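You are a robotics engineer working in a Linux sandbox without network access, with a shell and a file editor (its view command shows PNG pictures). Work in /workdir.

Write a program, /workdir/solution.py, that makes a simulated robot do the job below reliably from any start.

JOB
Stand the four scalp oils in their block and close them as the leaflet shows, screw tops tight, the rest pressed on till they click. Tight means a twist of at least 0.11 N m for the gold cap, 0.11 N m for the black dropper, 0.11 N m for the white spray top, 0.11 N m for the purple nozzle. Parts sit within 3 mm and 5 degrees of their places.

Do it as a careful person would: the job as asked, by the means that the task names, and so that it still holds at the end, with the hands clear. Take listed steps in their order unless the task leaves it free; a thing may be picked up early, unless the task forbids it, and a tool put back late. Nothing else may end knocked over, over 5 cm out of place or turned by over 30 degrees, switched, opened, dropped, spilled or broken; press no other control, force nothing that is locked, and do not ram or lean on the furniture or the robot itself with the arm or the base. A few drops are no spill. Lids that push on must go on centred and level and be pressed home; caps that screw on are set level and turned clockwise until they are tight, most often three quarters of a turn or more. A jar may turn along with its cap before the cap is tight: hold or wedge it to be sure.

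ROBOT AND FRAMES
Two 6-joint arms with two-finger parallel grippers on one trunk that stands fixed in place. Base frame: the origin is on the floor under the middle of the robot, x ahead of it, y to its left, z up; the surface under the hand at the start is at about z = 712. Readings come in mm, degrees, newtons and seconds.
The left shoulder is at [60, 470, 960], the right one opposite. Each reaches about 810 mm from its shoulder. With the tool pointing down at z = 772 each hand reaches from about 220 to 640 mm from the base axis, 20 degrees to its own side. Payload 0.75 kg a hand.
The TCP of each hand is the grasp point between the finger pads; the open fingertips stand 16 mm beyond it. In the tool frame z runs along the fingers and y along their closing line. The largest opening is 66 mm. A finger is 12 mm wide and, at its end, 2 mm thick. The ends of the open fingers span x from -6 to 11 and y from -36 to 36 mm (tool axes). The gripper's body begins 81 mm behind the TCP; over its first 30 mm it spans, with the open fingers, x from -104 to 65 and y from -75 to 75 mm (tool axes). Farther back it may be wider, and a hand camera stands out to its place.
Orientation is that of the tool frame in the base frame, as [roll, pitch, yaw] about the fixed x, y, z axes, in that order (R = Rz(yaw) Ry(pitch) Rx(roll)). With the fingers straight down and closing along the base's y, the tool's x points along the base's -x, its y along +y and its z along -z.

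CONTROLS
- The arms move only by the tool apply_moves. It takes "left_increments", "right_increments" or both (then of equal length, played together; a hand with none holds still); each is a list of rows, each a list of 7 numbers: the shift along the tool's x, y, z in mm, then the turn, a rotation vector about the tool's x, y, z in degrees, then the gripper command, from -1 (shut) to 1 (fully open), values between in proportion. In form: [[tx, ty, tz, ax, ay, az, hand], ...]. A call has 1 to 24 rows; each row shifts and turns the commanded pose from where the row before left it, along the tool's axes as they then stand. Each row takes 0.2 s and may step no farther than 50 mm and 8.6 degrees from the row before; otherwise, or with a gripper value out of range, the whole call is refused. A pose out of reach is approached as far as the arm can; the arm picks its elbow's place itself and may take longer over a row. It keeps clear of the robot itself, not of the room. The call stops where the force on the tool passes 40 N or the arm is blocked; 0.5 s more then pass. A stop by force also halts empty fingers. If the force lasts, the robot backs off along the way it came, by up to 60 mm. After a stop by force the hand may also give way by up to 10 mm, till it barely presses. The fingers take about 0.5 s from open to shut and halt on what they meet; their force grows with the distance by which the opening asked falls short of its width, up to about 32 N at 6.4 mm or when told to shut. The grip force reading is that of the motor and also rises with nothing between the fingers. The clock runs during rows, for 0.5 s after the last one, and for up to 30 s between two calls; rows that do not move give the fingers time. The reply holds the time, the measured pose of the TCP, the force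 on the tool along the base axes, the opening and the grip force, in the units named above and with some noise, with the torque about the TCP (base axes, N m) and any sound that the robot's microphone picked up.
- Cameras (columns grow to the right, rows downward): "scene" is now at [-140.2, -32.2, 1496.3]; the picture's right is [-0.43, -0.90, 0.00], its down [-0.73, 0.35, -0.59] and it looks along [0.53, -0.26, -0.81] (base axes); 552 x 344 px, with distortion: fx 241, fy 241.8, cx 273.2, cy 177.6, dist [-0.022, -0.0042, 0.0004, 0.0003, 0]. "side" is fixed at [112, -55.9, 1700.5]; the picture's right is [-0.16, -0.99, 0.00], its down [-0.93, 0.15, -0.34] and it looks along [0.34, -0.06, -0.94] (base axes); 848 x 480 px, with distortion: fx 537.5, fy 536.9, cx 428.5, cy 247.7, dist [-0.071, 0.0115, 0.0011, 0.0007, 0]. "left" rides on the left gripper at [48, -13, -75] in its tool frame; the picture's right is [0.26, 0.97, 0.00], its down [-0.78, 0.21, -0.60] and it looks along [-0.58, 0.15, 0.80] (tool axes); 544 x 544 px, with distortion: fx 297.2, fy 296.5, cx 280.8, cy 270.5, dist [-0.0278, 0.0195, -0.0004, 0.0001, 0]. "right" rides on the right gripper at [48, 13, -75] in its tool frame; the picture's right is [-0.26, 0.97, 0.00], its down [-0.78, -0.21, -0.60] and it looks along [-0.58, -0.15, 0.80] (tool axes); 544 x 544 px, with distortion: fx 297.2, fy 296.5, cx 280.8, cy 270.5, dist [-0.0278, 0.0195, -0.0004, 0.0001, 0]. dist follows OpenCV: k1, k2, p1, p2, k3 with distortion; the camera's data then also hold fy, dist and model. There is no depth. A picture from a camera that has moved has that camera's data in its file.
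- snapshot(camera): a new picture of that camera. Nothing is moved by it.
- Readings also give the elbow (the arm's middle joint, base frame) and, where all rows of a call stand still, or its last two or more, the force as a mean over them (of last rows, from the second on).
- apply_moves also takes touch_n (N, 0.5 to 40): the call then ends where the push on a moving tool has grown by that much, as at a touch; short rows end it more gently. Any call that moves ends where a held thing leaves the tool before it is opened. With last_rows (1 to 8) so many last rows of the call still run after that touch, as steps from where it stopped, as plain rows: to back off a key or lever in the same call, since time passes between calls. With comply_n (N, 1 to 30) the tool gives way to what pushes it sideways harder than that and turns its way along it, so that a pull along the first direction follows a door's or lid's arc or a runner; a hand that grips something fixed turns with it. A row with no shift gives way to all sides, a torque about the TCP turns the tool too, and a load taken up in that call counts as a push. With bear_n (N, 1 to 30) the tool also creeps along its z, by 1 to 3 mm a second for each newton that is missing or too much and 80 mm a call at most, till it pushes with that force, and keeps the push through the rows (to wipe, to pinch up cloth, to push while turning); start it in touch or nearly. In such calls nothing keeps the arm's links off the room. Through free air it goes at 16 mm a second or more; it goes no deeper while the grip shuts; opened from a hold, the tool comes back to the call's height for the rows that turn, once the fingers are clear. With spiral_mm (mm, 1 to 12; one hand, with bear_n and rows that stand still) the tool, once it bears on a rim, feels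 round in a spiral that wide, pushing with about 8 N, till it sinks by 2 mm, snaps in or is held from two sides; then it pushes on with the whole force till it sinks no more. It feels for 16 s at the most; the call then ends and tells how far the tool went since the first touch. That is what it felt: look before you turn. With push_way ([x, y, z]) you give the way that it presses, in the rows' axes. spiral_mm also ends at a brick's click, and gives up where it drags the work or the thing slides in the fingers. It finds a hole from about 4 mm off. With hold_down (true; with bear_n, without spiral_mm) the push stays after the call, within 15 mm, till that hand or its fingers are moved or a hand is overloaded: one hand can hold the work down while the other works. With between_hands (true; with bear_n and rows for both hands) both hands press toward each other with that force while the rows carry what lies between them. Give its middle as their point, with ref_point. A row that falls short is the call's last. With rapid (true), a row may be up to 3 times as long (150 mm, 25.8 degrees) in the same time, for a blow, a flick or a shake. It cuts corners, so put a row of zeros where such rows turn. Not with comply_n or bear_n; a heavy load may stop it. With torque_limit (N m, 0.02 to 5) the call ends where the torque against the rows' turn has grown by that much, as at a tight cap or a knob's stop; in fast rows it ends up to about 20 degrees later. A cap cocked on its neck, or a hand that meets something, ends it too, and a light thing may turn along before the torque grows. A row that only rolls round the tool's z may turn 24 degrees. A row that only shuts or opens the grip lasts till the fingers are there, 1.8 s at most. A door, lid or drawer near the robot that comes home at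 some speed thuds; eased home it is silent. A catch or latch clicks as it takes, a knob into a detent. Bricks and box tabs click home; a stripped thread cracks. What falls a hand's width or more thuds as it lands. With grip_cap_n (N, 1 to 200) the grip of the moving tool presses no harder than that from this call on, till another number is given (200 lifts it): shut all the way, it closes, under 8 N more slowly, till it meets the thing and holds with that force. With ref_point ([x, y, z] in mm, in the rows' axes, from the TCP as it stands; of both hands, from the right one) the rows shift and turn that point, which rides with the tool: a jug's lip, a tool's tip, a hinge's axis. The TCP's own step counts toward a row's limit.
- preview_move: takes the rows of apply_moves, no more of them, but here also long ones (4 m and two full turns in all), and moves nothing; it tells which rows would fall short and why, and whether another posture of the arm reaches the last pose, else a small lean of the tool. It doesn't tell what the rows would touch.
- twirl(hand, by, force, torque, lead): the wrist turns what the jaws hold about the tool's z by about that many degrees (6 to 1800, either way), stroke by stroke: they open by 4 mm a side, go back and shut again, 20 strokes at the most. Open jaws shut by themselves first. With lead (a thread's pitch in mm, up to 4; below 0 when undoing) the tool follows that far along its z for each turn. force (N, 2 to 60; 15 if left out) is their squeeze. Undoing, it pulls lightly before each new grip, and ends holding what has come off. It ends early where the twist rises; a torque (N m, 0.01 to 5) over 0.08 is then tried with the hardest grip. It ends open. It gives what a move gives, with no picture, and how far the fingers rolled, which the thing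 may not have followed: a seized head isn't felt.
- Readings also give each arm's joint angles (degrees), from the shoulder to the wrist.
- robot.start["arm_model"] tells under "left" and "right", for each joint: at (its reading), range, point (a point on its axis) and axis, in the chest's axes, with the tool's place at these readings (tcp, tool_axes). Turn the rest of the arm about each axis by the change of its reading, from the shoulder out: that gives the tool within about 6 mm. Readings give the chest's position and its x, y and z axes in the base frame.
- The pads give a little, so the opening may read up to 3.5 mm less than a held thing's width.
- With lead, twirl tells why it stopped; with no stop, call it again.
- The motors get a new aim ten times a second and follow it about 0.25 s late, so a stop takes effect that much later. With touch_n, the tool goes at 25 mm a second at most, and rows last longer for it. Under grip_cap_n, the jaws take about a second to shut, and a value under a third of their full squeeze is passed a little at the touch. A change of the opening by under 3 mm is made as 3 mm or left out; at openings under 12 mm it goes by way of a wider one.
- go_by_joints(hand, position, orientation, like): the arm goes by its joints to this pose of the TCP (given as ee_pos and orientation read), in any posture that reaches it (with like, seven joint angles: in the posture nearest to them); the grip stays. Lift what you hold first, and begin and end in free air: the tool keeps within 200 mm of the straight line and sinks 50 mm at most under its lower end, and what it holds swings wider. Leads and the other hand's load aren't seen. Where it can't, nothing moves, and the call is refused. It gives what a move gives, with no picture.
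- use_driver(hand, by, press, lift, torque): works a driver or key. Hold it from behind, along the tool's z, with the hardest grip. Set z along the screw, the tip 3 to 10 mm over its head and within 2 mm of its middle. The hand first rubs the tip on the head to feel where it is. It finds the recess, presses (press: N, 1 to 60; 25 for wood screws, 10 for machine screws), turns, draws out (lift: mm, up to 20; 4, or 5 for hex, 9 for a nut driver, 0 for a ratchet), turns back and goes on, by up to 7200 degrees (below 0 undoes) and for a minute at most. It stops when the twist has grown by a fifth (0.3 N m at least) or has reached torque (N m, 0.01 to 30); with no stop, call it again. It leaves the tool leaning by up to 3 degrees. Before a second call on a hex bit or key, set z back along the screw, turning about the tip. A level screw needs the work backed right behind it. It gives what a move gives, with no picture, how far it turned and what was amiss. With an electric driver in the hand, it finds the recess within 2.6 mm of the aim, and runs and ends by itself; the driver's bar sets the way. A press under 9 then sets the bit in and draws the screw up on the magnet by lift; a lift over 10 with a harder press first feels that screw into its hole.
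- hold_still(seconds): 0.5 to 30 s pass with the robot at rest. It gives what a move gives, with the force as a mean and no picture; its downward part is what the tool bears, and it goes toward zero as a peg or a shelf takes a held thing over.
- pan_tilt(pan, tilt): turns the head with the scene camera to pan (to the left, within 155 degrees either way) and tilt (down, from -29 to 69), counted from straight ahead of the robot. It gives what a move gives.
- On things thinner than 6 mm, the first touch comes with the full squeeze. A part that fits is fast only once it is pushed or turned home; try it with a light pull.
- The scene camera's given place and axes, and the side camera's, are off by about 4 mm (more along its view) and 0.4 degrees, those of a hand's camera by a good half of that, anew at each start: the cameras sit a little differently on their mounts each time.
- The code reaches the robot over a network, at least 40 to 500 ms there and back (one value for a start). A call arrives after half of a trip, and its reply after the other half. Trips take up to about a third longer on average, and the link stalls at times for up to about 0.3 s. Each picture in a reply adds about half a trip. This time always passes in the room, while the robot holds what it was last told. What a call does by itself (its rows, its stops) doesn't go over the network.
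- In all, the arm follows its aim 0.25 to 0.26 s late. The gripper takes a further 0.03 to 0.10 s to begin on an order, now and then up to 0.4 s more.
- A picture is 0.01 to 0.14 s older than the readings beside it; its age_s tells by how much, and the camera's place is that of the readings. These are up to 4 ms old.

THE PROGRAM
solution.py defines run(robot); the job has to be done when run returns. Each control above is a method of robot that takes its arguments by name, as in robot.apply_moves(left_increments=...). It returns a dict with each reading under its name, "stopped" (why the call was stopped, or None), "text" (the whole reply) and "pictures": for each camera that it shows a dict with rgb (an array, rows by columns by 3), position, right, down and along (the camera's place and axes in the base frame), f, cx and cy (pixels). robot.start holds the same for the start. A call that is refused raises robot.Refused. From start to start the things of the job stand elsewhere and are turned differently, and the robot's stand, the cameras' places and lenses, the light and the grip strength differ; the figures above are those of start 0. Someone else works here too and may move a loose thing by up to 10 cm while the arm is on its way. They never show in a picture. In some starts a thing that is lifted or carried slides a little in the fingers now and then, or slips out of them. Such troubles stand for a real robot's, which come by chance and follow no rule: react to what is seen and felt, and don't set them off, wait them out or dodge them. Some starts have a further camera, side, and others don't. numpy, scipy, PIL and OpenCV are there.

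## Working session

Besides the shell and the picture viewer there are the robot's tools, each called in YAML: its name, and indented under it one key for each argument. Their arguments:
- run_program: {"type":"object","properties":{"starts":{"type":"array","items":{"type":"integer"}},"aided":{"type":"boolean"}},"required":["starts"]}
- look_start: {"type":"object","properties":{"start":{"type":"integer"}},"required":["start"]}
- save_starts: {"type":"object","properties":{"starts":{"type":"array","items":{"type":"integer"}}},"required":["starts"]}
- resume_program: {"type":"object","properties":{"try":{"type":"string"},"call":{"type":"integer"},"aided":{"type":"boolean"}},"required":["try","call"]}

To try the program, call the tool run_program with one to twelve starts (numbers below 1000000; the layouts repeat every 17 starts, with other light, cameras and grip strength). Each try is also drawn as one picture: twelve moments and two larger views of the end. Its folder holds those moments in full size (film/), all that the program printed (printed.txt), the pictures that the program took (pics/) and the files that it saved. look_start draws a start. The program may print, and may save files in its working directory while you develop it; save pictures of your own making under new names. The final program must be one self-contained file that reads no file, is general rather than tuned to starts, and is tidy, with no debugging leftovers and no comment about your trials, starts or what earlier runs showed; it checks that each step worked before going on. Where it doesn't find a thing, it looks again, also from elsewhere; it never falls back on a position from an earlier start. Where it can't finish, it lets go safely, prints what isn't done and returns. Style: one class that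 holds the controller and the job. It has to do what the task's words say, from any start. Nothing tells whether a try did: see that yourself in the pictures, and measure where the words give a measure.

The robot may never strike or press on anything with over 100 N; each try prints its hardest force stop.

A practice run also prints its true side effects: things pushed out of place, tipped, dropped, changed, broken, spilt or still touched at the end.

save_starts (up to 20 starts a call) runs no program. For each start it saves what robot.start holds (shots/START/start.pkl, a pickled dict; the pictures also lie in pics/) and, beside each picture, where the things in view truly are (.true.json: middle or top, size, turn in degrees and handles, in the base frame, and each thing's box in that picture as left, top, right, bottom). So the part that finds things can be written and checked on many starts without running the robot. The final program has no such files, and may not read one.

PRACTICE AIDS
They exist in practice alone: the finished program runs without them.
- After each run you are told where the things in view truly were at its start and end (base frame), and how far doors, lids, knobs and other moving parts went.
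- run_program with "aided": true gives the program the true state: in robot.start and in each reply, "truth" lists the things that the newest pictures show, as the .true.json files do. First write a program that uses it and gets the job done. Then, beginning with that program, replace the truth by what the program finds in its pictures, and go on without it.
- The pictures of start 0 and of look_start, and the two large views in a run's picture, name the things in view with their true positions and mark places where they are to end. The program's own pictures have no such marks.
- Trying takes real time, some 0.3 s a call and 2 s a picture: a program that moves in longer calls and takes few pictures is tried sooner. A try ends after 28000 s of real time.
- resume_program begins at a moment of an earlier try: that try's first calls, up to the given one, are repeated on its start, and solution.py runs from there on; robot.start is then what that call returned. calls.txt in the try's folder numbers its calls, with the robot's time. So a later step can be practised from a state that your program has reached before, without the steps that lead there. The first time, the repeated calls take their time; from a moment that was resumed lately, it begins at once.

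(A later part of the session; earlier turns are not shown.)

View /workdir/tmp/a.png

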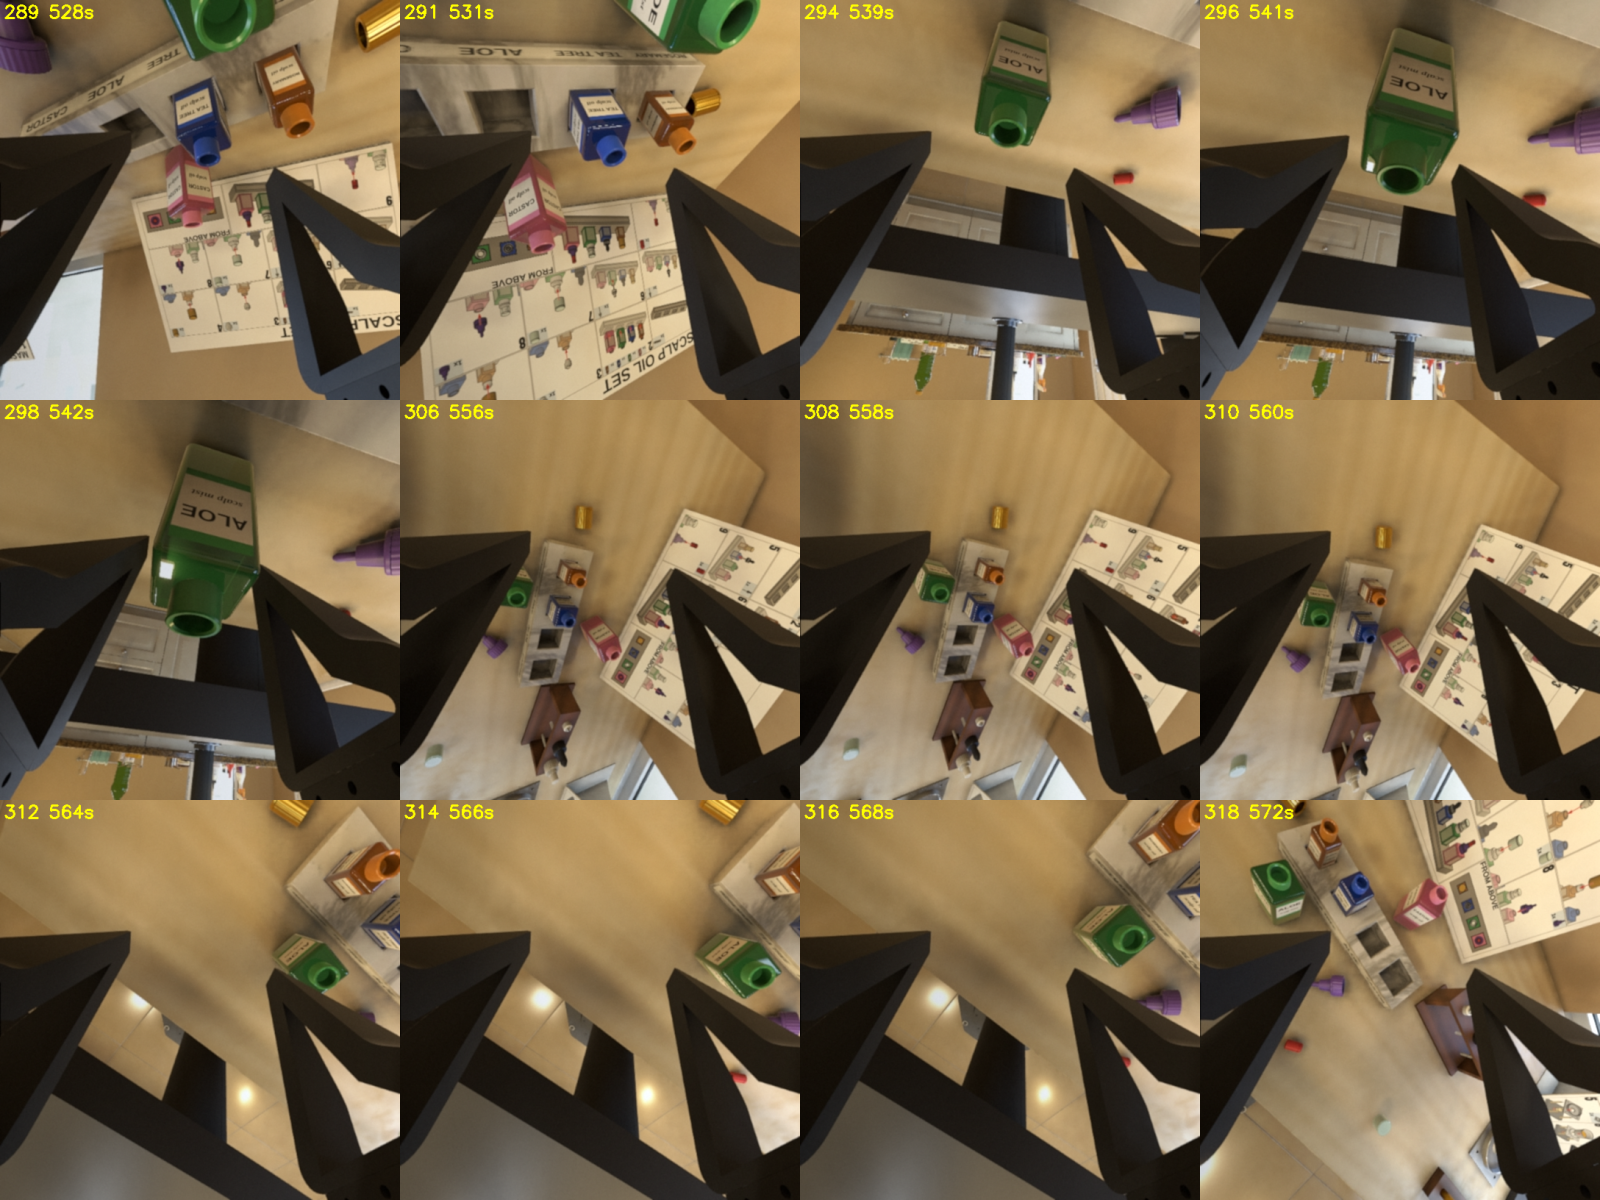

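View /workdir/tmp/b.png

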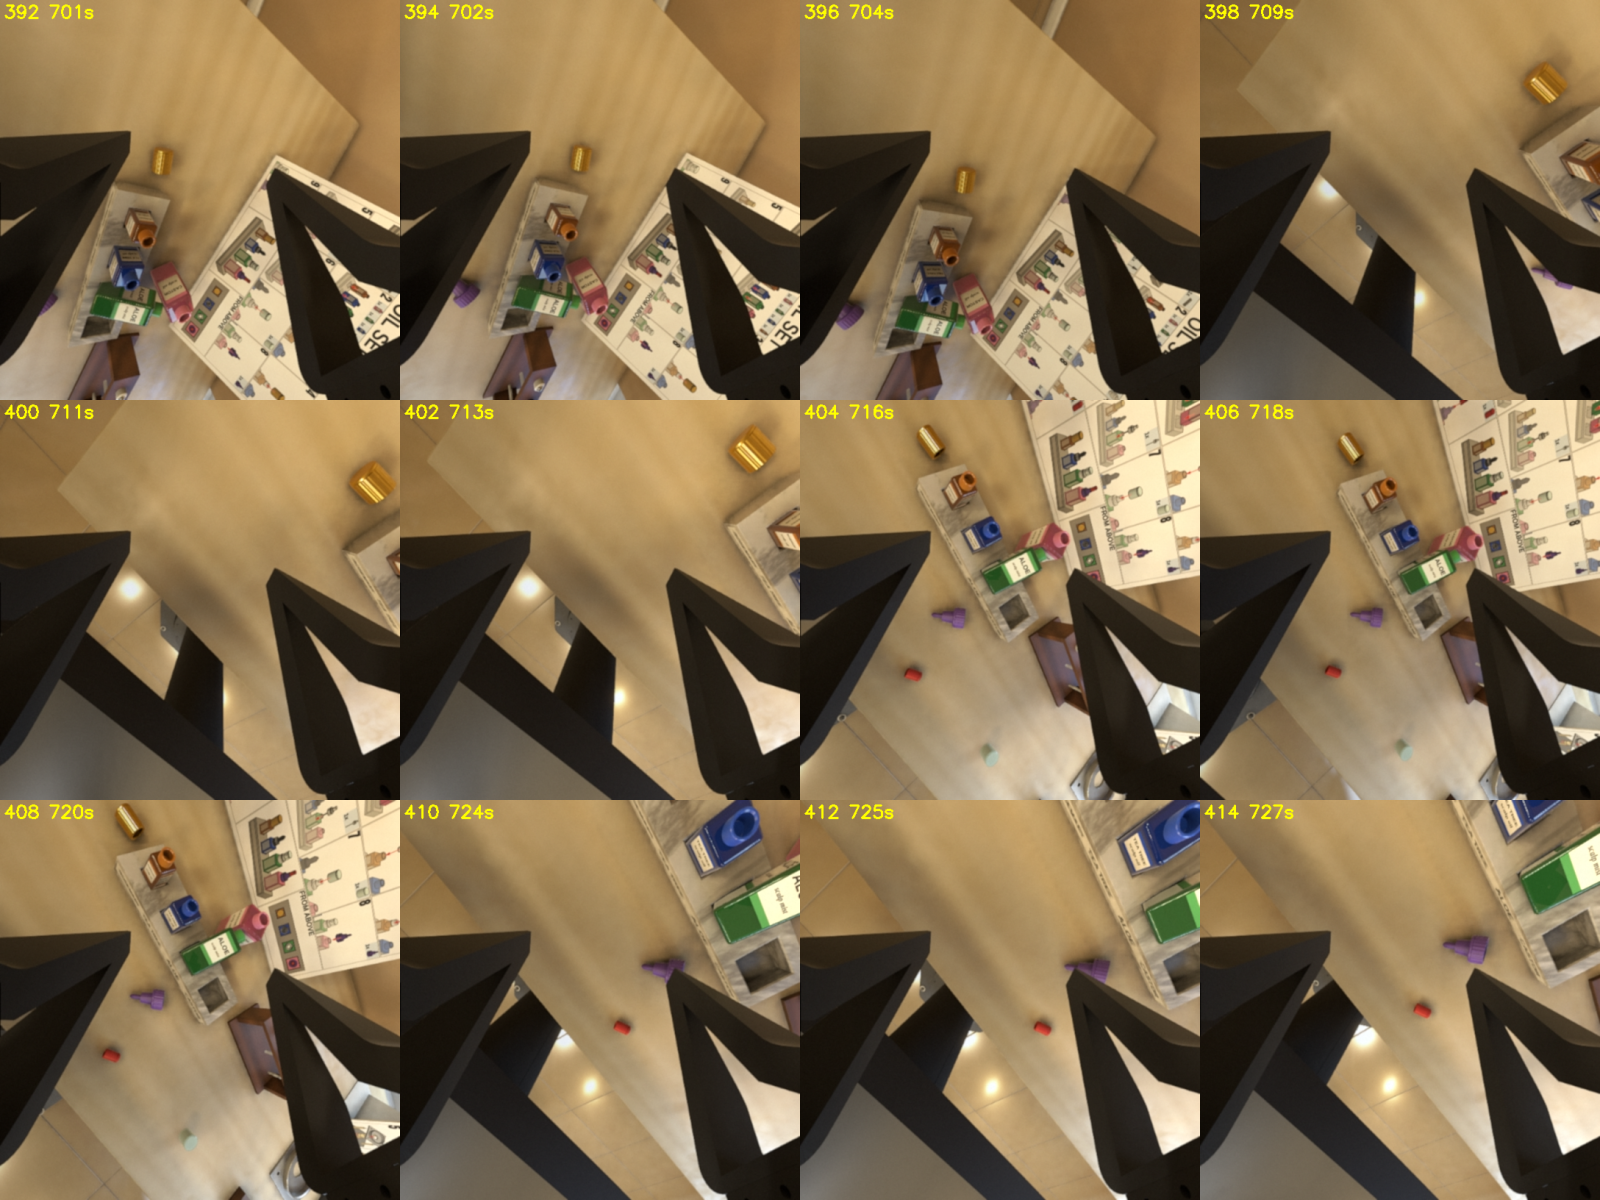

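```bash
cd /workdir; cat src/n_plan.py
```

```text
    # ------------------------------------------------------------ planning

    def obstacles(self, *but):
        """Everything known on and around the table, without the given parts."""
        things = [box(shift(500, 0, TABLE - 50), (2000, 3000, 100))] + list(self.fixtures.values())
        if self.block is not None:
            things.append(box(self.block @ shift(0, 0, -BLOCK_SIZE[2] / 2), BLOCK_SIZE))
        for part in (self.stand, *self.parts.values()):
            if part.pose is not None and part.state != 'held' and not any(part is other for other in but):
                things += solids(part, part.pose)
                if part is self.stand:
                    things.append(box(part.pose @ shift(0, 0, 40), (160, 40, 70)))
        return things

    def posture_cost(self, hand, poses, gap, obstacles, rise):
        """The cost of each tool pose, which must also be reachable that much higher."""
        cost = ramp(np.arccos(np.clip(-poses[:, 2, 2], -1, 1)), 55 * DEG) + ramp(poses[:, 2, 2] - 0.05, 0.07)
        cost[(poses[:, 2, 2] > 0.3) | (poses[:, 2, 3] + (poses[:, 2, :3] @ gripper_points(gap).T).min(1) < TABLE)] = np.inf
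        for height, weight in ((0, 1.0), (rise, 0.4)):
            live = np.isfinite(cost)
            cost[live] += weight * strain(self.solve_joints(hand, shift(0, 0, height) @ poses[live]))
        live = np.isfinite(cost)
        cost[live] += crowding(poses[live], gap, obstacles)
        for pose in self.mishaps:
            cost += 4 * np.exp(-ramp(norm((poses - pose)[:, :3, 3]), 60) - ramp(norm((poses - pose)[:, :3, 2]), 0.3))
        return cost

    def grasp_costs(self, part, grasps, places, rise, obstacles, wanted=True):
        """For each place, hand and wanted kind of grasp: the cost of its best copy, and which copy that is."""
        costs = np.full((len(places), len(HANDS), len(grasps), 24), np.inf)
        wanted = np.broadcast_to(wanted, costs.shape[1:3])
        for way, (h, hand) in itertools.product(part.holds, enumerate(HANDS)):
            kinds = [k for k, grasp in enumerate(grasps) if grasp.hold is way and wanted[h, k]]
            if kinds:
                poses = np.array(places)[:, None, None] @ np.array([grasps[k].poses for k in kinds])
                slant = np.abs(poses[..., 2, 1])
                level = slant < (0.1 if way.square else 0.55)
                cost = np.where(level, ramp(slant, 0.22), np.inf)
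                cost[level] += self.posture_cost(hand, poses[level], way.width + 12, obstacles, rise)
                costs[:, h][:, kinds, :cost.shape[2]] = cost
        return costs.min(-1), costs.argmin(-1)

    def free_spots(self, obstacles, count=10):
        """Open places on the table around the block, spread out."""
        spots = self.bare + 20 * UP
        room = clearance(spots[:, None] + vector(*grid((-30, 30), (-30, 30)), 0), obstacles[1:])
        spots, chosen = spots[room >= min(45, np.percentile(room, 85))], []
        while len(chosen) < min(count, len(spots)):
            apart = norm(spots[:, None] - chosen).min(1) if chosen else -norm(spots - [330, 0, TABLE])
            chosen.append(spots[apart.argmax()])
        return np.array(chosen)

    def plan(self, part, goal, rise, later=None):
        """The first transfer on the cheapest way to the goal, by way of the table if need be.

        With later, the obstacles of a later time, it is the transfer to make now so that the rest can wait."""
        grasps, now = grasps_of(part), self.obstacles(part)
        places, states = [part.pose, goal], [part.state, 'set']
        costs, copies = map(np.concatenate, zip(self.grasp_costs(part, grasps, [part.pose], self.rise_of(part), now),
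                                                self.grasp_costs(part, grasps, [goal], rise, later or now)))
        extra = np.array([grasp.cost for grasp in grasps]) + 4.0
        if later or (costs[0] + costs[1] + extra).min() > 9:
            obstacles = now + (later or [])[1:]
            for x, y, _ in self.free_spots(obstacles):
                yaws = np.arange(0, part.period, 30) * DEG if 'standing' in part.rests else []
                places += [standing_pose(part, x, y, yaw) for yaw in yaws]
                states += ['standing'] * len(yaws)
                yaws = np.arange(0, 360, 24) * DEG if part.pose[2, 2] < 0.5 else []
                places += [lying_pose(part, x, y, yaw) for yaw in yaws]
                states += ['lying'] * len(yaws)
            if len(places) > 2:
                wanted = (costs < costs.min((1, 2), keepdims=True) + 3).any(0)
                more = self.grasp_costs(part, grasps, places[2:], 50, obstacles, wanted)
                costs, copies = np.concatenate([costs, more[0]]), np.concatenate([copies, more[1]])
        steps = np.array([(cost + costs + extra).min((1, 2)) for cost in costs])
        if later:
            steps[0, 1] = np.inf
        left = np.where(np.arange(len(places)) == 1, 0, np.inf)
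        for _ in range(2):
            left = np.minimum(left, (steps + left).min(1))
        to = 1 + (steps[0] + left)[1:].argmin()
        if not np.isfinite(steps[0, to] + left[to]):
            self.forget(part)
            raise Failed(f'no way was found to move the {part.name}')
        h, k = np.unravel_index((costs[0] + costs[to] + extra).argmin(), costs[0].shape)
        grasp = grasps[k].poses[copies[0, h, k]]
        return Record(hand=HANDS[h], hold=grasps[k].hold, lean=grasps[k].lean, grasp=grasp, state=states[to],
                      place=places[to] @ grasps[k].poses[copies[to, h, k]] @ inverse(grasp), cost=steps[0, to] + left[to])

    def reach_cost(self, part, obstacles):
        """What the easiest grasp of the part costs among these obstacles."""
        grasps = grasps_of(part)
        return (self.grasp_costs(part, grasps, [part.pose], 45, obstacles)[0] + [g.cost for g in grasps]).min()

    def rise_of(self, part):
        """How far the part must be lifted to come free."""
        return 15 - part.low if part.state in ('racked', 'set') and part.low < -20 else 45

    # ------------------------------------------------------------ going places

    def carried_points(self, hand):
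        arm = self.arms[hand]
        points = gripper_points(arm.gap if arm.load is None else arm.load.hold.width)
        return points if arm.load is None else np.r_[points, apply(arm.load.pose, arm.load.part.points)]

    def keep_upright(self, hand, goals):
        """Turns the tool about the wrist so that the bottle in it stays upright."""
        arm = self.arms[hand]
        poses = tool_at(hand, goals, arm.error) @ shift(0, 0, -HAND_LENGTH)
        axes = poses[:, :3, :3] @ arm.load.pose[:3, 2]
        righting = Rotation.from_rotvec(unit(np.cross(axes, UP)) * angle_between(axes, UP)[:, None])
        poses[:, :3, :3] = righting.as_matrix() @ poses[:, :3, :3]
        return self.solve_joints(hand, poses @ shift(0, 0, HAND_LENGTH))

    def raised(self, hand, q, height):
        """The posture with the tool that much higher, drawn in toward the shoulder if that is out of reach."""
        pose = shift(0, 0, height) @ tool_at(hand, q, self.arms[hand].error)
        inward = -np.array([np.cos(q[0]), np.sin(q[0]), 0])
        options = self.solve_joints(hand, shift(inward * np.arange(0, 60, 10)[:, None]) @ pose)
        good = (joint_room(options) > 0) & (np.abs(options - q).max(1) < 70 * DEG)
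        return options[good.argmax()] if good.any() else q - [0, min(height / 400, 0.5), 0, 0, 0, 0]

    def route(self, hand, end):
        """Joint goals to the end posture that pass over everything on the table."""
        arm, points, obstacles = self.arms[hand], self.carried_points(hand), self.obstacles()
        upright = arm.load is not None and arm.load.part.period == 90 and arm.load.upright
        lowest = [apply(tool_at(hand, q, arm.error), points)[:, 2].min() for q in (arm.goal, end)]
        needed = min(25, clearance(apply(tool_at(hand, np.array([arm.goal, end]), arm.error), points), obstacles).min() - 4)
        best = None
        for level, pull in itertools.product((135, 165, 210, 270), (0, 25)):
            ups = [self.raised(hand, q, TABLE + level - low) if low < TABLE + level else q
                   for q, low in zip((arm.goal, end), lowest)]
            middle = (ups[0] + ups[1]) / 2 + np.array([0, -pull, pull, 0, 0, 0]) * DEG
            stations = [arm.goal, ups[0], *([middle] if pull else []), ups[1], end]
            legs = [self.joint_path(hand, a, b) for a, b in zip(stations, stations[1:]) if np.abs(a - b).max() > 1e-6]
            goals = np.concatenate(legs or [[end]])
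            if upright:
                goals[:-1] = self.keep_upright(hand, goals)[:-1]
            fine = np.r_[goals, (goals[1:] + goals[:-1]) / 2]
            room = clearance(apply(tool_at(hand, fine, arm.error), points), obstacles).min()
            smooth = np.abs(np.diff(np.r_[[arm.goal], goals], axis=0)).max() < 45 * DEG
            score = room if smooth and joint_room(goals).min() > -3 * DEG else -np.inf
            if best is None or score > best[0]:
                best = (score, goals)
            if score >= needed:
                break
        if best[0] < min(needed, 6):
            raise Failed('no free way for the arm')
        return best[1]

    def travel(self, hand, end, gap=None, rest=1):
        """Takes the arm to a posture, after the other one has made room."""
        if self.active not in (None, hand):
            self.park(self.active)
        self.active = hand
        self.move(hand, self.route(hand, end), gap=gap, rest=rest)
        if norm(self.shortfall(hand)[:3]) > 10:
            self.take_aim(hand)
            self.move(hand, [end], rest=rest)
        self.trim(hand, 0.7)

    def park(self, hand):
        self.active = None
        self.travel(hand, self.solve_joints(hand, tool_pose(SHOULDER[hand] + [240, 20 * SIDE[hand], 60], 0)), rest=0)
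        self.active = None

    def slide(self, hand, pose, pace=15.0, **options):
        """Moves the tool straight to the pose."""
        self.move(hand, self.line_path(hand, pose, pace), **options)

    def settle(self, hand, pose, point=(0, 0, 12), tolerance=0.9, tries=5):
        """Repeats the aim until the given point of the tool is where the pose puts it."""
        arm, point = self.arms[hand], np.r_[point, 1]
        goal = self.solve_joints(hand, pose)
        for _ in range(tries):
            off = ((self.tool(hand) - pose) @ point)[:3]
            if norm(off * [1, 1, 0.7]) < tolerance:
                break
            self.trim(hand, 0.35)
            arm.goal, arm.way = goal, np.clip((goal - self.joints(hand)) / (0.06 * DEG), -1, 1)
            self.move(hand, [goal], rest=0)

    # ------------------------------------------------------------ finding things

    def look(self, hand):
        """A picture with its colours sorted."""
        picture = self.snapshot(hand)
        picture.shares = colour_shares(picture, self.arms[hand].table)
        return picture

    def looks(self, target, distance, directions, *but):
        """Pictures of the target, as nearly as may be from each direction in turn, by the hand that gets there best."""
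        for toward in directions:
            options = []
            for hand in HANDS:
                poses = view_poses(hand, target, distance * np.array([0.85, 1, 1.25]), range(-45, 76, 15),
                                   range(-180, 180, 30), range(-90, 91, 30))
                q, eyes = self.solve_joints(hand, poses), (poses @ CAMERA_MOUNT[hand])[:, :3, 3]
                cost = (strain(q) + ramp(angle_between(eyes - target, np.array(toward, float)), 10 * DEG)
                        + ramp(norm(eyes - target) - distance, distance / 5) + 0.3 * norm(q - self.arms[hand].goal)
                        + 12 * hidden(eyes, target, self.obstacles(*but)[1:]) + 1.5 * (hand != self.active))
                live = np.isfinite(cost)
                room = clearance(apply(poses[live], gripper_points(OPEN)), self.obstacles())
                cost[live] += np.where(room > 35, 0, np.inf)
                options.append((cost.min(), hand, q[cost.argmin()]))
            cost, hand, q = min(options, key=lambda option: option[0])
            if np.isfinite(cost):
                self.travel(hand, q, gap=OPEN, rest=2)
                yield self.look(hand)

    def survey(self):
        """Looks over the whole workplace, maps what stands on it and gives the pictures."""
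        far, near = ((70, (-0.55, 0, 0.83), 400), (-130, (0.1, 0, 1), 320))
        aside, self.surveys = (0, 70, -70)[self.surveys % 3], self.surveys + 1
        stations = [(y + aside, *way) for y in (230, 20, -190, -400) for way in (far, near)]
        stations.append((-540, -40 + aside, (-0.2, 0.45, 0.87), 400))
        if 'clutter' not in self.fixtures:
            self.fixtures['low'] = box(shift(600, 0, TABLE), (900, 2000, 250))
            self.fixtures['far'] = box(self.block @ shift(650, 0, 0), (1000, 2000, 520))
        pictures, points = [], []
        for y, x, toward, distance in stations:
            for first in self.looks(apply(self.block, np.array([[x, y, -BLOCK_SIZE[2]]]))[0], distance, [toward]):
                stereo, across = [first], unit(first.camera[:3, 0] * [1, 1, 0])
                for way in (across, np.cross(UP, across)):
                    self.slide(first.hand, shift(way * -28 * np.sign(way[0])) @ first.tool, rest=2)
                    stereo.append(self.snapshot(first.hand))
                pictures.append(first)
                points.append(surface_points(stereo))
        self.fixtures.pop('low', None)
        self.fixtures.pop('far', None)
        self.clutter = np.concatenate(points)
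        self.tidy_clutter(self.obstacles())
        spots = apply(self.block, vector(*grid(np.arange(-190, 61, 20), np.arange(-340, 301, 20)), -BLOCK_SIZE[2]))
        likes = [picture.shares['table'] / np.float32(255) for picture in pictures]
        bare = colour_support(pictures, likes, spots[:, None] + vector(*grid((-30, 0, 30), (-30, 0, 30)), 0)).mean(1)
        self.bare = spots[bare > min(0.45, np.median(bare))]
        return pictures

    def tidy_clutter(self, known):
        """Drops the mapped points that belong to known things."""
        self.clutter = self.clutter[clearance(self.clutter[:, None], [o for o in known if o.field is None]) > 15]
        self.fixtures['clutter'] = cloud(self.clutter)

    def sightings(self, part, pictures, *guesses):
        """Where the pictures may show the part, the likeliest first: on the table, in the stand or in its place."""
        obstacles, (x, y) = self.obstacles(part), self.block[:2, 3]
        spots = vector(*np.meshgrid(np.arange(170, x + 340, 4), np.arange(y - 560, y + 440, 4)), 0)
        fits = search(pictures, part, spots, obstacles)
        places = [(guess.state, guess.pose) for guess in guesses]
        if part.racks and self.stand.pose is not None:
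            places += [('racked', pose) for pose in self.stand.pose @ STAND_HOLES]
        if part.seat is not None and (part.seat.on is None or self.parts[part.seat.on].done):
            places.append(('set', self.seat_of(part)))
        for state, pose in places:
            fits.append(fit_part(best_views(pictures, middle_of(part, pose), obstacles, 4), part, pose, SPREAD[state], obstacles))
            fits[-1].state = state
        for fit in fits:
            fit.score = fit.support * min(fit.sight / 1.2, 1)
        return sorted(fits, key=lambda fit: -fit.score * nearness(part, middle_of(part, fit.pose)))

    def close_looks(self, part, guess):
        """The two best close pictures of a guessed place; sheen or shade may hide the part from some sides."""
        axis = unit(guess.pose[:3, 2] * [1, 1, 0]) if guess.state == 'lying' else np.array([0, 0.7, 0])
        ways, pictures = np.array([axis, -axis, np.cross(UP, axis), np.cross(axis, UP), 0 * axis]) + [-0.15, 0, 1], []
        for picture in self.looks(middle_of(part, guess.pose), 160 + part.stride * 6, ways, part):
            fit = fit_part([picture], part, guess.pose, SPREAD[guess.state], self.obstacles(part))
            picture.worth = fit.support * min(fit.sight / 0.6, 1) / part.proof
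            pictures = sorted([*pictures, picture], key=lambda other: -other.worth)
            if len(pictures) > 1 and pictures[1].worth > 1.15 or len(pictures) > 2 and pictures[0].worth < 0.7:
                break
        return pictures[:2]

    def locate(self, part, pictures):
        """Finds the part in the pictures and makes sure of it with close looks."""
        if part.last is not None:
            pictures = [*pictures, *self.looks(part.last, 280, ((-0.4, 0, 1), (0.2, 0.4, 1), (0.2, -0.4, 1)))]
        guesses = [fit for fit in self.sightings(part, pictures) if fit.score > 0.15]
        for _ in range(4):
            if not guesses:
                break
            guess, middle = guesses[0], middle_of(part, guesses[0].pose)
            guesses = [other for other in guesses if norm(middle_of(part, other.pose) - middle) > 25]
            close = self.close_looks(part, guess)
            if not close:
                continue
            fit, *rivals = self.sightings(part, close, guess)
            if fit.score < part.proof:
                continue
            if any(rival.state != fit.state and rival.score > fit.score - 0.3 for rival in rivals):
                close += self.looks(middle_of(part, fit.pose), 180, [UP], part)  # standing and lying differ most from above
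                fit = self.sightings(part, close, guess)[0]
            self.tidy_clutter(solids(part, guess.pose))
            if norm(middle_of(part, fit.pose) - middle) > 25:
                guesses.insert(0, fit)
                continue
            part.pose, part.state = fit.pose, fit.state
            if part.plain and fit.state != 'set':
                self.tell_ends(part, close)
            self.tidy_clutter(solids(part, part.pose))
            return True
        return False

    def tell_ends(self, part, pictures):
        """Finds out which end of a plain cap is open, with more looks at its ends if need be."""
        obstacles, axis = self.obstacles(part), part.pose[:3, 2]
        ways = [axis * side + UP * rise for rise in (0.6, 1) for side in (1, -1)]
        if part.state == 'standing':
            ways = [(-0.3, 0, 1), (0.3, 0, 1), (0, 0.3, 1)]
        evidence = sum(upright_evidence(picture, part, part.pose, obstacles) for picture in pictures)
        more = self.looks(middle_of(part), 150, ways, part)
        while abs(evidence) < 0.95 and (picture := next(more, None)):
            pose = fit_part([picture], part, part.pose, SPREAD[part.state], obstacles).pose
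            evidence += upright_evidence(picture, part, pose, obstacles)
        if evidence < 0:
            turned = part.pose @ shift(0, 0, part.high) @ turn('x', np.pi)
            part.pose = fit_part(pictures, part, turned, SPREAD[part.state], obstacles).pose

    def find_missing(self):
        """Finds everything whose place is unknown, looking over the workplace up to three times."""
        for _ in range(3):
            missing = [part for part in (self.stand, *self.parts.values()) if part.pose is None and part.state != 'held']
            if missing:
                pictures = self.survey()
                missing = [part for part in missing if not self.locate(part, pictures)]
            if not missing:
                return
        raise GivenUp('not found: ' + ', '.join(part.name for part in missing))

    def forget(self, part):
        """Marks the part's place as unknown; with a racked part, that of the stand and all in it."""
        rack = [self.stand] + [other for other in self.parts.values() if other.state == 'racked']
        for lost in rack if any(part is other for other in rack) else [part]:
            self.clutter = np.r_[self.clutter, np.repeat(apply(lost.pose, lost.skin), 8, 0)]
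            lost.last, lost.pose, lost.state = middle_of(lost), None, None

    def check_place(self, part, picture):
        """Fails if the picture should show the part and doesn't."""
        obstacles = self.obstacles(part)
        fit = fit_part([picture], part, part.pose, SPREAD[part.state], obstacles, reaches=(6, 3))
        colour = colour_support([picture], [likeness(picture, part)], apply(part.pose, part.skin), obstacles).mean()
        if fit.sight > 0.5 and fit.support < 0.15 and colour < 0.3:
            self.forget(part)
            raise Failed(f'the {part.name} is not where it was')

    def check_around(self, picture):
        """Checks the places of the loose things near the hand."""
        for part in (self.stand, *self.parts.values()):
            if part.state in ('standing', 'lying') and norm(middle_of(part) - picture.tool[:3, 3]) < 220:
                self.check_place(part, picture)
```

```bash
cd /workdir; cat src/o_act.py
```

```text
    # ------------------------------------------------------------ picking and placing

    def grip(self, hand, gap):
        self.play(hand, [], gap=gap, rest=2)

    def hover(self, grasp):
        """The tool's pose before and after a grasp."""
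        return shift(0, 0, 35) @ grasp @ shift(0, 0, -25)

    def refit(self, part, pictures):
        """Measures a resting part afresh; fails if it isn't there in the last picture."""
        known = (part, part.pose, SPREAD[part.state], self.obstacles(part))
        last = fit_part(pictures[-1:], *known, reaches=(7, 3, 2), doubt=0.5)
        if last.support < 0.8:
            last = max(last, fit_part(pictures[-1:], *known, reaches=(14, 7, 3, 2)), key=lambda fit: fit.support)
        if last.sight > 0.4:
            moved = norm(middle_of(part, last.pose) - middle_of(part))
            if last.support < 0.45 or moved > (10 if len(pictures) == 1 else 5):
                self.forget(part)
                raise self.mishap(pictures[-1].hand, f'the {part.name} is not where it was')
            part.pose = fit_part(pictures, *known, reaches=(5, 3, 2), doubt=0.5, start=last.pose).pose

    def pick(self, part, move):
        hand, way = move.hand, move.hold
        arm, rise = self.arms[hand], self.rise_of(part)
        self.travel(hand, self.solve_joints(hand, self.hover(part.pose @ move.grasp)), gap=OPEN)
        pictures = [self.look(hand)]
        self.refit(part, pictures)
        self.check_around(pictures[0])
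        across = (part.pose @ move.grasp)[:3, 1]
        above = unit(UP - across * across[2])  # keeps the part midway between slanted fingers
        for height, pace in ((20, 15), (0, 7)):
            self.slide(hand, shift(above * height) @ part.pose @ move.grasp, pace, gap=way.width + 12)
            self.trim(hand, 0.4)
            pictures.append(self.look(hand))
            self.refit(part, pictures)
        tool = part.pose @ move.grasp
        self.settle(hand, tool)
        self.grip(hand, way.width - part.squeeze)
        gap = self.reply[hand + '_finger_gap']
        if not way.width - min(4.5, part.squeeze - 1.5) < gap < way.width + 2:
            self.forget(part)
            raise Failed(f'the {part.name} was not gripped')
        pose = in_fingers(inverse(self.tool(hand)) @ part.pose, move.grasp)
        arm.load = Record(part=part, hold=way, pose=pose, taken=pose, upright=part.pose[2, 2] > 0.5, views=[],
                          origin=(part.pose, part.state), spread='held', least_gap=gap - min(2.5, 0.6 * (gap - arm.gap)))
        part.state = 'held'
        self.slide(hand, shift(0, 0, rise) @ tool, pace=10)

    def look_at_load(self, hand):
        """Measures how the part sits in the fingers; gives the picture, with the part masked out."""
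        load, picture = self.arms[hand].load, self.look(hand)
        view = Record(**{**vars(picture), 'camera': inverse(picture.tool) @ picture.camera})
        stay = fit_held([view], load, load.taken, load.spread, load.pose)
        if stay.support < 0.7:
            down = unit(-picture.tool[2, :3] * [1, 0, 1])
            slides = [shift(down * way) @ PADS @ turn('y', angle * DEG) @ inverse(PADS) @ load.pose
                      for way in (0, 4, 8, 13, -4) for angle in (0, -12, 12, -26, 26)]
            slid = max((fit_held([view], load, pose, 'slid', pose) for pose in slides), key=lambda fit: fit.support)
            if slid.support > max(stay.support + 0.2, 0.55):
                load.pose = slid.pose
                self.loosen(load)
        load.views = load.views[-3:] + [view]
        load.pose = fit_held(load.views, load, load.taken, load.spread, load.pose).pose
        mask = np.ones(picture.clear.shape, np.uint8)
        for solid in load.part.pieces:
            fill_hull(mask, project(picture, apply(picture.tool @ load.pose, solid.points)), 0)
        picture.clear = picture.clear * cv2.erode(mask, np.ones((11, 11)))
        return picture

    @staticmethod
    def loosen(load):
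        """Notes that the part may have moved in the fingers."""
        load.taken, load.spread, load.views = load.pose, 'slid', []

    def easiest(self, hand, places, rise, extra=0.0):
        """Of the places for the held part, the one that suits the arm best, and its cost."""
        load = self.arms[hand].load
        tools = np.array(places) @ inverse(load.pose)
        costs = self.posture_cost(hand, tools, load.hold.width + 12, self.obstacles(), rise)
        costs += extra + 0.5 * norm(self.solve_joints(hand, tools) - self.arms[hand].goal)
        return costs.argmin(), costs.min()

    def check_reach(self, hand, place):
        """Fails if the arm cannot put the held part on the place as it now sits in the fingers."""
        load = self.arms[hand].load
        tool = place @ inverse(load.pose)
        room = clearance(apply(tool, gripper_points(load.hold.width)), self.obstacles())
        if room < 0 or joint_room(self.solve_joints(hand, tool)) < -DEG:
            raise Failed(f'the {load.part.name} has slid in the fingers')

    def bring(self, hand, place, rise):
        """Carries the held part to that far above the place."""
        self.travel(hand, self.solve_joints(hand, shift(0, 0, rise) @ place @ inverse(self.arms[hand].load.pose)))

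    def poise(self, hand, place, height, tolerance):
        """Holds the part's foot still at that height over the place."""
        load = self.arms[hand].load
        tool = shift(0, 0, height) @ place @ inverse(load.pose)
        self.slide(hand, tool, pace=10, rest=0)
        foot = load.part.low if height > -load.part.low else 0
        self.settle(hand, tool, (load.pose @ [0, 0, foot, 1])[:3], tolerance)

    def height_over(self, hand, place):
        return (self.tool(hand) @ self.arms[hand].load.pose - place)[2, 3]

    def sink(self, hand, place, heights):
        """Lowers the held part to each height over the place in turn; False where something holds it up."""
        for k, height in enumerate(heights):
            self.slide(hand, shift(0, 0, height) @ place @ inverse(self.arms[hand].load.pose), pace=4, rest=0)
            if self.height_over(hand, place) > height + (2.2 if k else 1.4):
                return False
        return True

    def release(self, hand, state):
        arm = self.arms[hand]
        load, arm.load = arm.load, None
        load.part.pose, load.part.state = self.tool(hand) @ load.pose, state
        self.let_go(hand, load.hold.width + 12)

    def let_go(self, hand, gap):
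        """Eases the push, opens the fingers and lifts them away."""
        arm = self.arms[hand]
        arm.goal, arm.way = self.joints(hand), np.zeros(6)
        self.move(hand, [arm.goal], rest=0)
        self.grip(hand, gap)
        self.withdraw(hand)

    def withdraw(self, hand):
        """Lifts the open fingers off a part."""
        tool = self.tool(hand)
        self.slide(hand, shift(0, 0, 20) @ tool, pace=10, rest=0)
        self.slide(hand, self.hover(tool), pace=10)

    def put_down(self, hand, place, state):
        """Sets the held part down on the table or back in the stand."""
        part = self.arms[hand].load.part
        self.bring(hand, place, 30 - part.low * (state == 'racked'))
        self.look_at_load(hand)
        self.check_reach(hand, place)
        if state == 'racked':
            self.poise(hand, place, 4 - part.low, 0.7)
        self.poise(hand, place, 5, 1.5)
        for height in (1.5, -1, -3.5):
            self.sink(hand, place, [height])
        self.release(hand, state)
        part.pose = place if state == 'racked' else shift((part.pose - place)[:3, 3] * [1, 1, 0]) @ place

    def free_hand(self, hand):
        """Puts what the hand holds on a free spot, or back where it came from."""
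        load = self.arms[hand].load
        part, options = load.part, [load.origin] if load.origin[1] != 'set' else []
        self.look_at_load(hand)
        for (x, y, _), state in itertools.product(self.free_spots(self.obstacles()), part.rests):
            if state == 'standing' or not (part.period == 90 and load.upright):
                options += [(pose @ turn('z', spin), state) for pose in resting_poses(part, state, x, y)[::2]
                            for spin in np.arange(0, 360, 90 if part.period == 90 else 30 if state == 'lying' else 360) * DEG]
        lying = np.array([state == 'lying' for _, state in options])
        best, cost = self.easiest(hand, [pose for pose, _ in options], 50, 4.0 * lying * part.plain)
        if not np.isfinite(cost):
            raise Failed(f'no place was found for the {part.name}')
        self.put_down(hand, *options[best])

    # ------------------------------------------------------------ setting parts on

    def seat_of(self, part):
        """Where the part rests once it is set on."""
        base = self.block if part.seat.on is None else self.parts[part.seat.on].pose
        return base @ shift(0, part.seat.aside, part.seat.rest)

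    def measure_seat(self, part, pictures):
        """The part's seat as the pictures show it, measured on each thing under it in turn."""
        if part.seat.on is None:
            below = fit_pocket(pictures, self.block, part.seat.aside, self.obstacles(part)[1:])
            return below @ shift(0, part.seat.aside, part.seat.rest)
        base = self.parts[part.seat.on]
        guess = self.measure_seat(base, pictures) @ shift(0, 0, base.seat.home - base.seat.rest)
        fit = fit_part(pictures, base, guess, SPREAD['set'], self.obstacles(base), reaches=(6, 3, 2), slack=0)
        return (fit.pose if fit.support > 0.3 else guess) @ shift(0, 0, part.seat.rest)

    def side_views(self, hand, picture, place):
        """Two tool poses beside the present one from which the camera sees the place past the held part."""
        part, moves = self.arms[hand].load.part, np.r_[CIRCLE * 30, CIRCLE * 16]
        rim = place[:3, 3] + UP * (part.seat.gates[0] + part.low) + np.r_[CIRCLE * 12, CIRCLE * 22 - 14 * UP]
        poses = shift(moves) @ picture.tool
        seen = sample(picture.clear, project(picture, rim, shift(moves) @ picture.camera)).mean(1) + 0.1
        free = clearance(apply(poses, self.carried_points(hand)), self.obstacles()) > 6
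        worth = seen * free * (joint_room(self.solve_joints(hand, poses)) > 2 * DEG)
        first = (worth * norm(moves) ** 0.3).argmax()
        second = (worth * norm(moves - moves[first]) ** 0.5).argmax()
        return [poses[k] for k in (first, second) if worth[k] > 0]

    def aim_at_seat(self, hand, pictures, place):
        """Looks again at the held part and its seat; gives the place measured afresh, turned as before."""
        part = self.arms[hand].load.part
        pictures.append(self.look_at_load(hand))
        del pictures[3:-2]
        measured = self.measure_seat(part, pictures)
        yaw = wrap(step_of(measured @ inverse(place))[5], 90 * DEG) if part.period == 90 else 0.0
        place = shift(measured[:3, 3]) @ turn('z', yaw) @ shift(-place[:3, 3]) @ place
        self.check_reach(hand, place)
        return place

    def feel_in(self, hand, place, height):
        """Circles the held part with a light push on an edge; gives the place under it if it drops to the height."""
        load = self.arms[hand].load
        ring = np.r_[CIRCLE, CIRCLE] * np.interp(np.arange(24), (0, 11, 17, 23), (1, 2.2, 2.2, 0))[:, None]
        self.move(hand, self.solve_joints(hand, shift(ring + height * UP) @ place @ inverse(load.pose)), rest=0)
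        x, y, z = (self.tool(hand) @ load.pose - place)[:3, 3]
        return shift(x, y, 0) @ place if z < height + 1.5 else None

    def pass_gate(self, hand, pictures, place, gate):
        """Lowers the held part past an edge, after the last one to its rest; where it catches, it tries round about."""
        load = self.arms[hand].load
        heights, last = gate - np.array([2.2, 4.5]), gate == load.part.seat.gates[-1]
        if last:
            heights = np.r_[heights, np.arange(gate - 8, 2, -6)]
        for k in range(load.part.tries):
            self.poise(hand, place, gate + 4.5, 2)
            place = self.aim_at_seat(hand, pictures, place)
            spot = shift((k > 1) * min(0.4 + k / 5, 2) * vector(np.cos(2.4 * k), np.sin(2.4 * k), 0)) @ place
            self.poise(hand, spot, gate + 2.5, 0.6 if last else 1.5)
            if self.sink(hand, spot, heights):
                return spot
            if last and self.height_over(hand, spot) > gate - 2.5:
                spot = self.feel_in(hand, spot, gate - 3.8)
                if spot is not None and self.sink(hand, spot, heights[1:]):
                    return spot
            self.loosen(load)
        raise self.mishap(hand, f'the {load.part.name} would not go on')

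    def insert(self, hand):
        """Sets the held part on its seat, presses it home if it is one that clicks, and lets go.

        A screw cap is never drawn back once it is over the neck: its thread may lift the bottle."""
        part = self.arms[hand].load.part
        gates, places = part.seat.gates, self.seat_of(part) @ turn('z', np.arange(0, 360, max(part.period, 5)) * DEG)
        best, cost = self.easiest(hand, places, part.seat.rise)
        if not cost < 25:
            raise Failed(f'the {part.name} is held badly for its place')
        self.bring(hand, places[best], part.seat.rise)
        pictures, self.clicked = [self.look_at_load(hand)], False
        for pose in self.side_views(hand, pictures[0], places[best]):
            self.slide(hand, pose)
            pictures.append(self.look_at_load(hand))
        place = self.aim_at_seat(hand, pictures, places[best])
        self.poise(hand, place, part.seat.rise - 4, 3)
        for gate in gates:
            place = self.pass_gate(hand, pictures, place, gate)
        self.sink(hand, place, (0.5, -2))
        self.look_at_load(hand)
        if not part.seat.screws and self.height_over(hand, place) > min(gates[-1] / 2, 4.5):
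            raise Failed(f'the {part.name} did not go all the way down')
        self.press(hand, part.seat.forces)
        self.release(hand, 'set')
        part.pose = self.seat_of(part)
```

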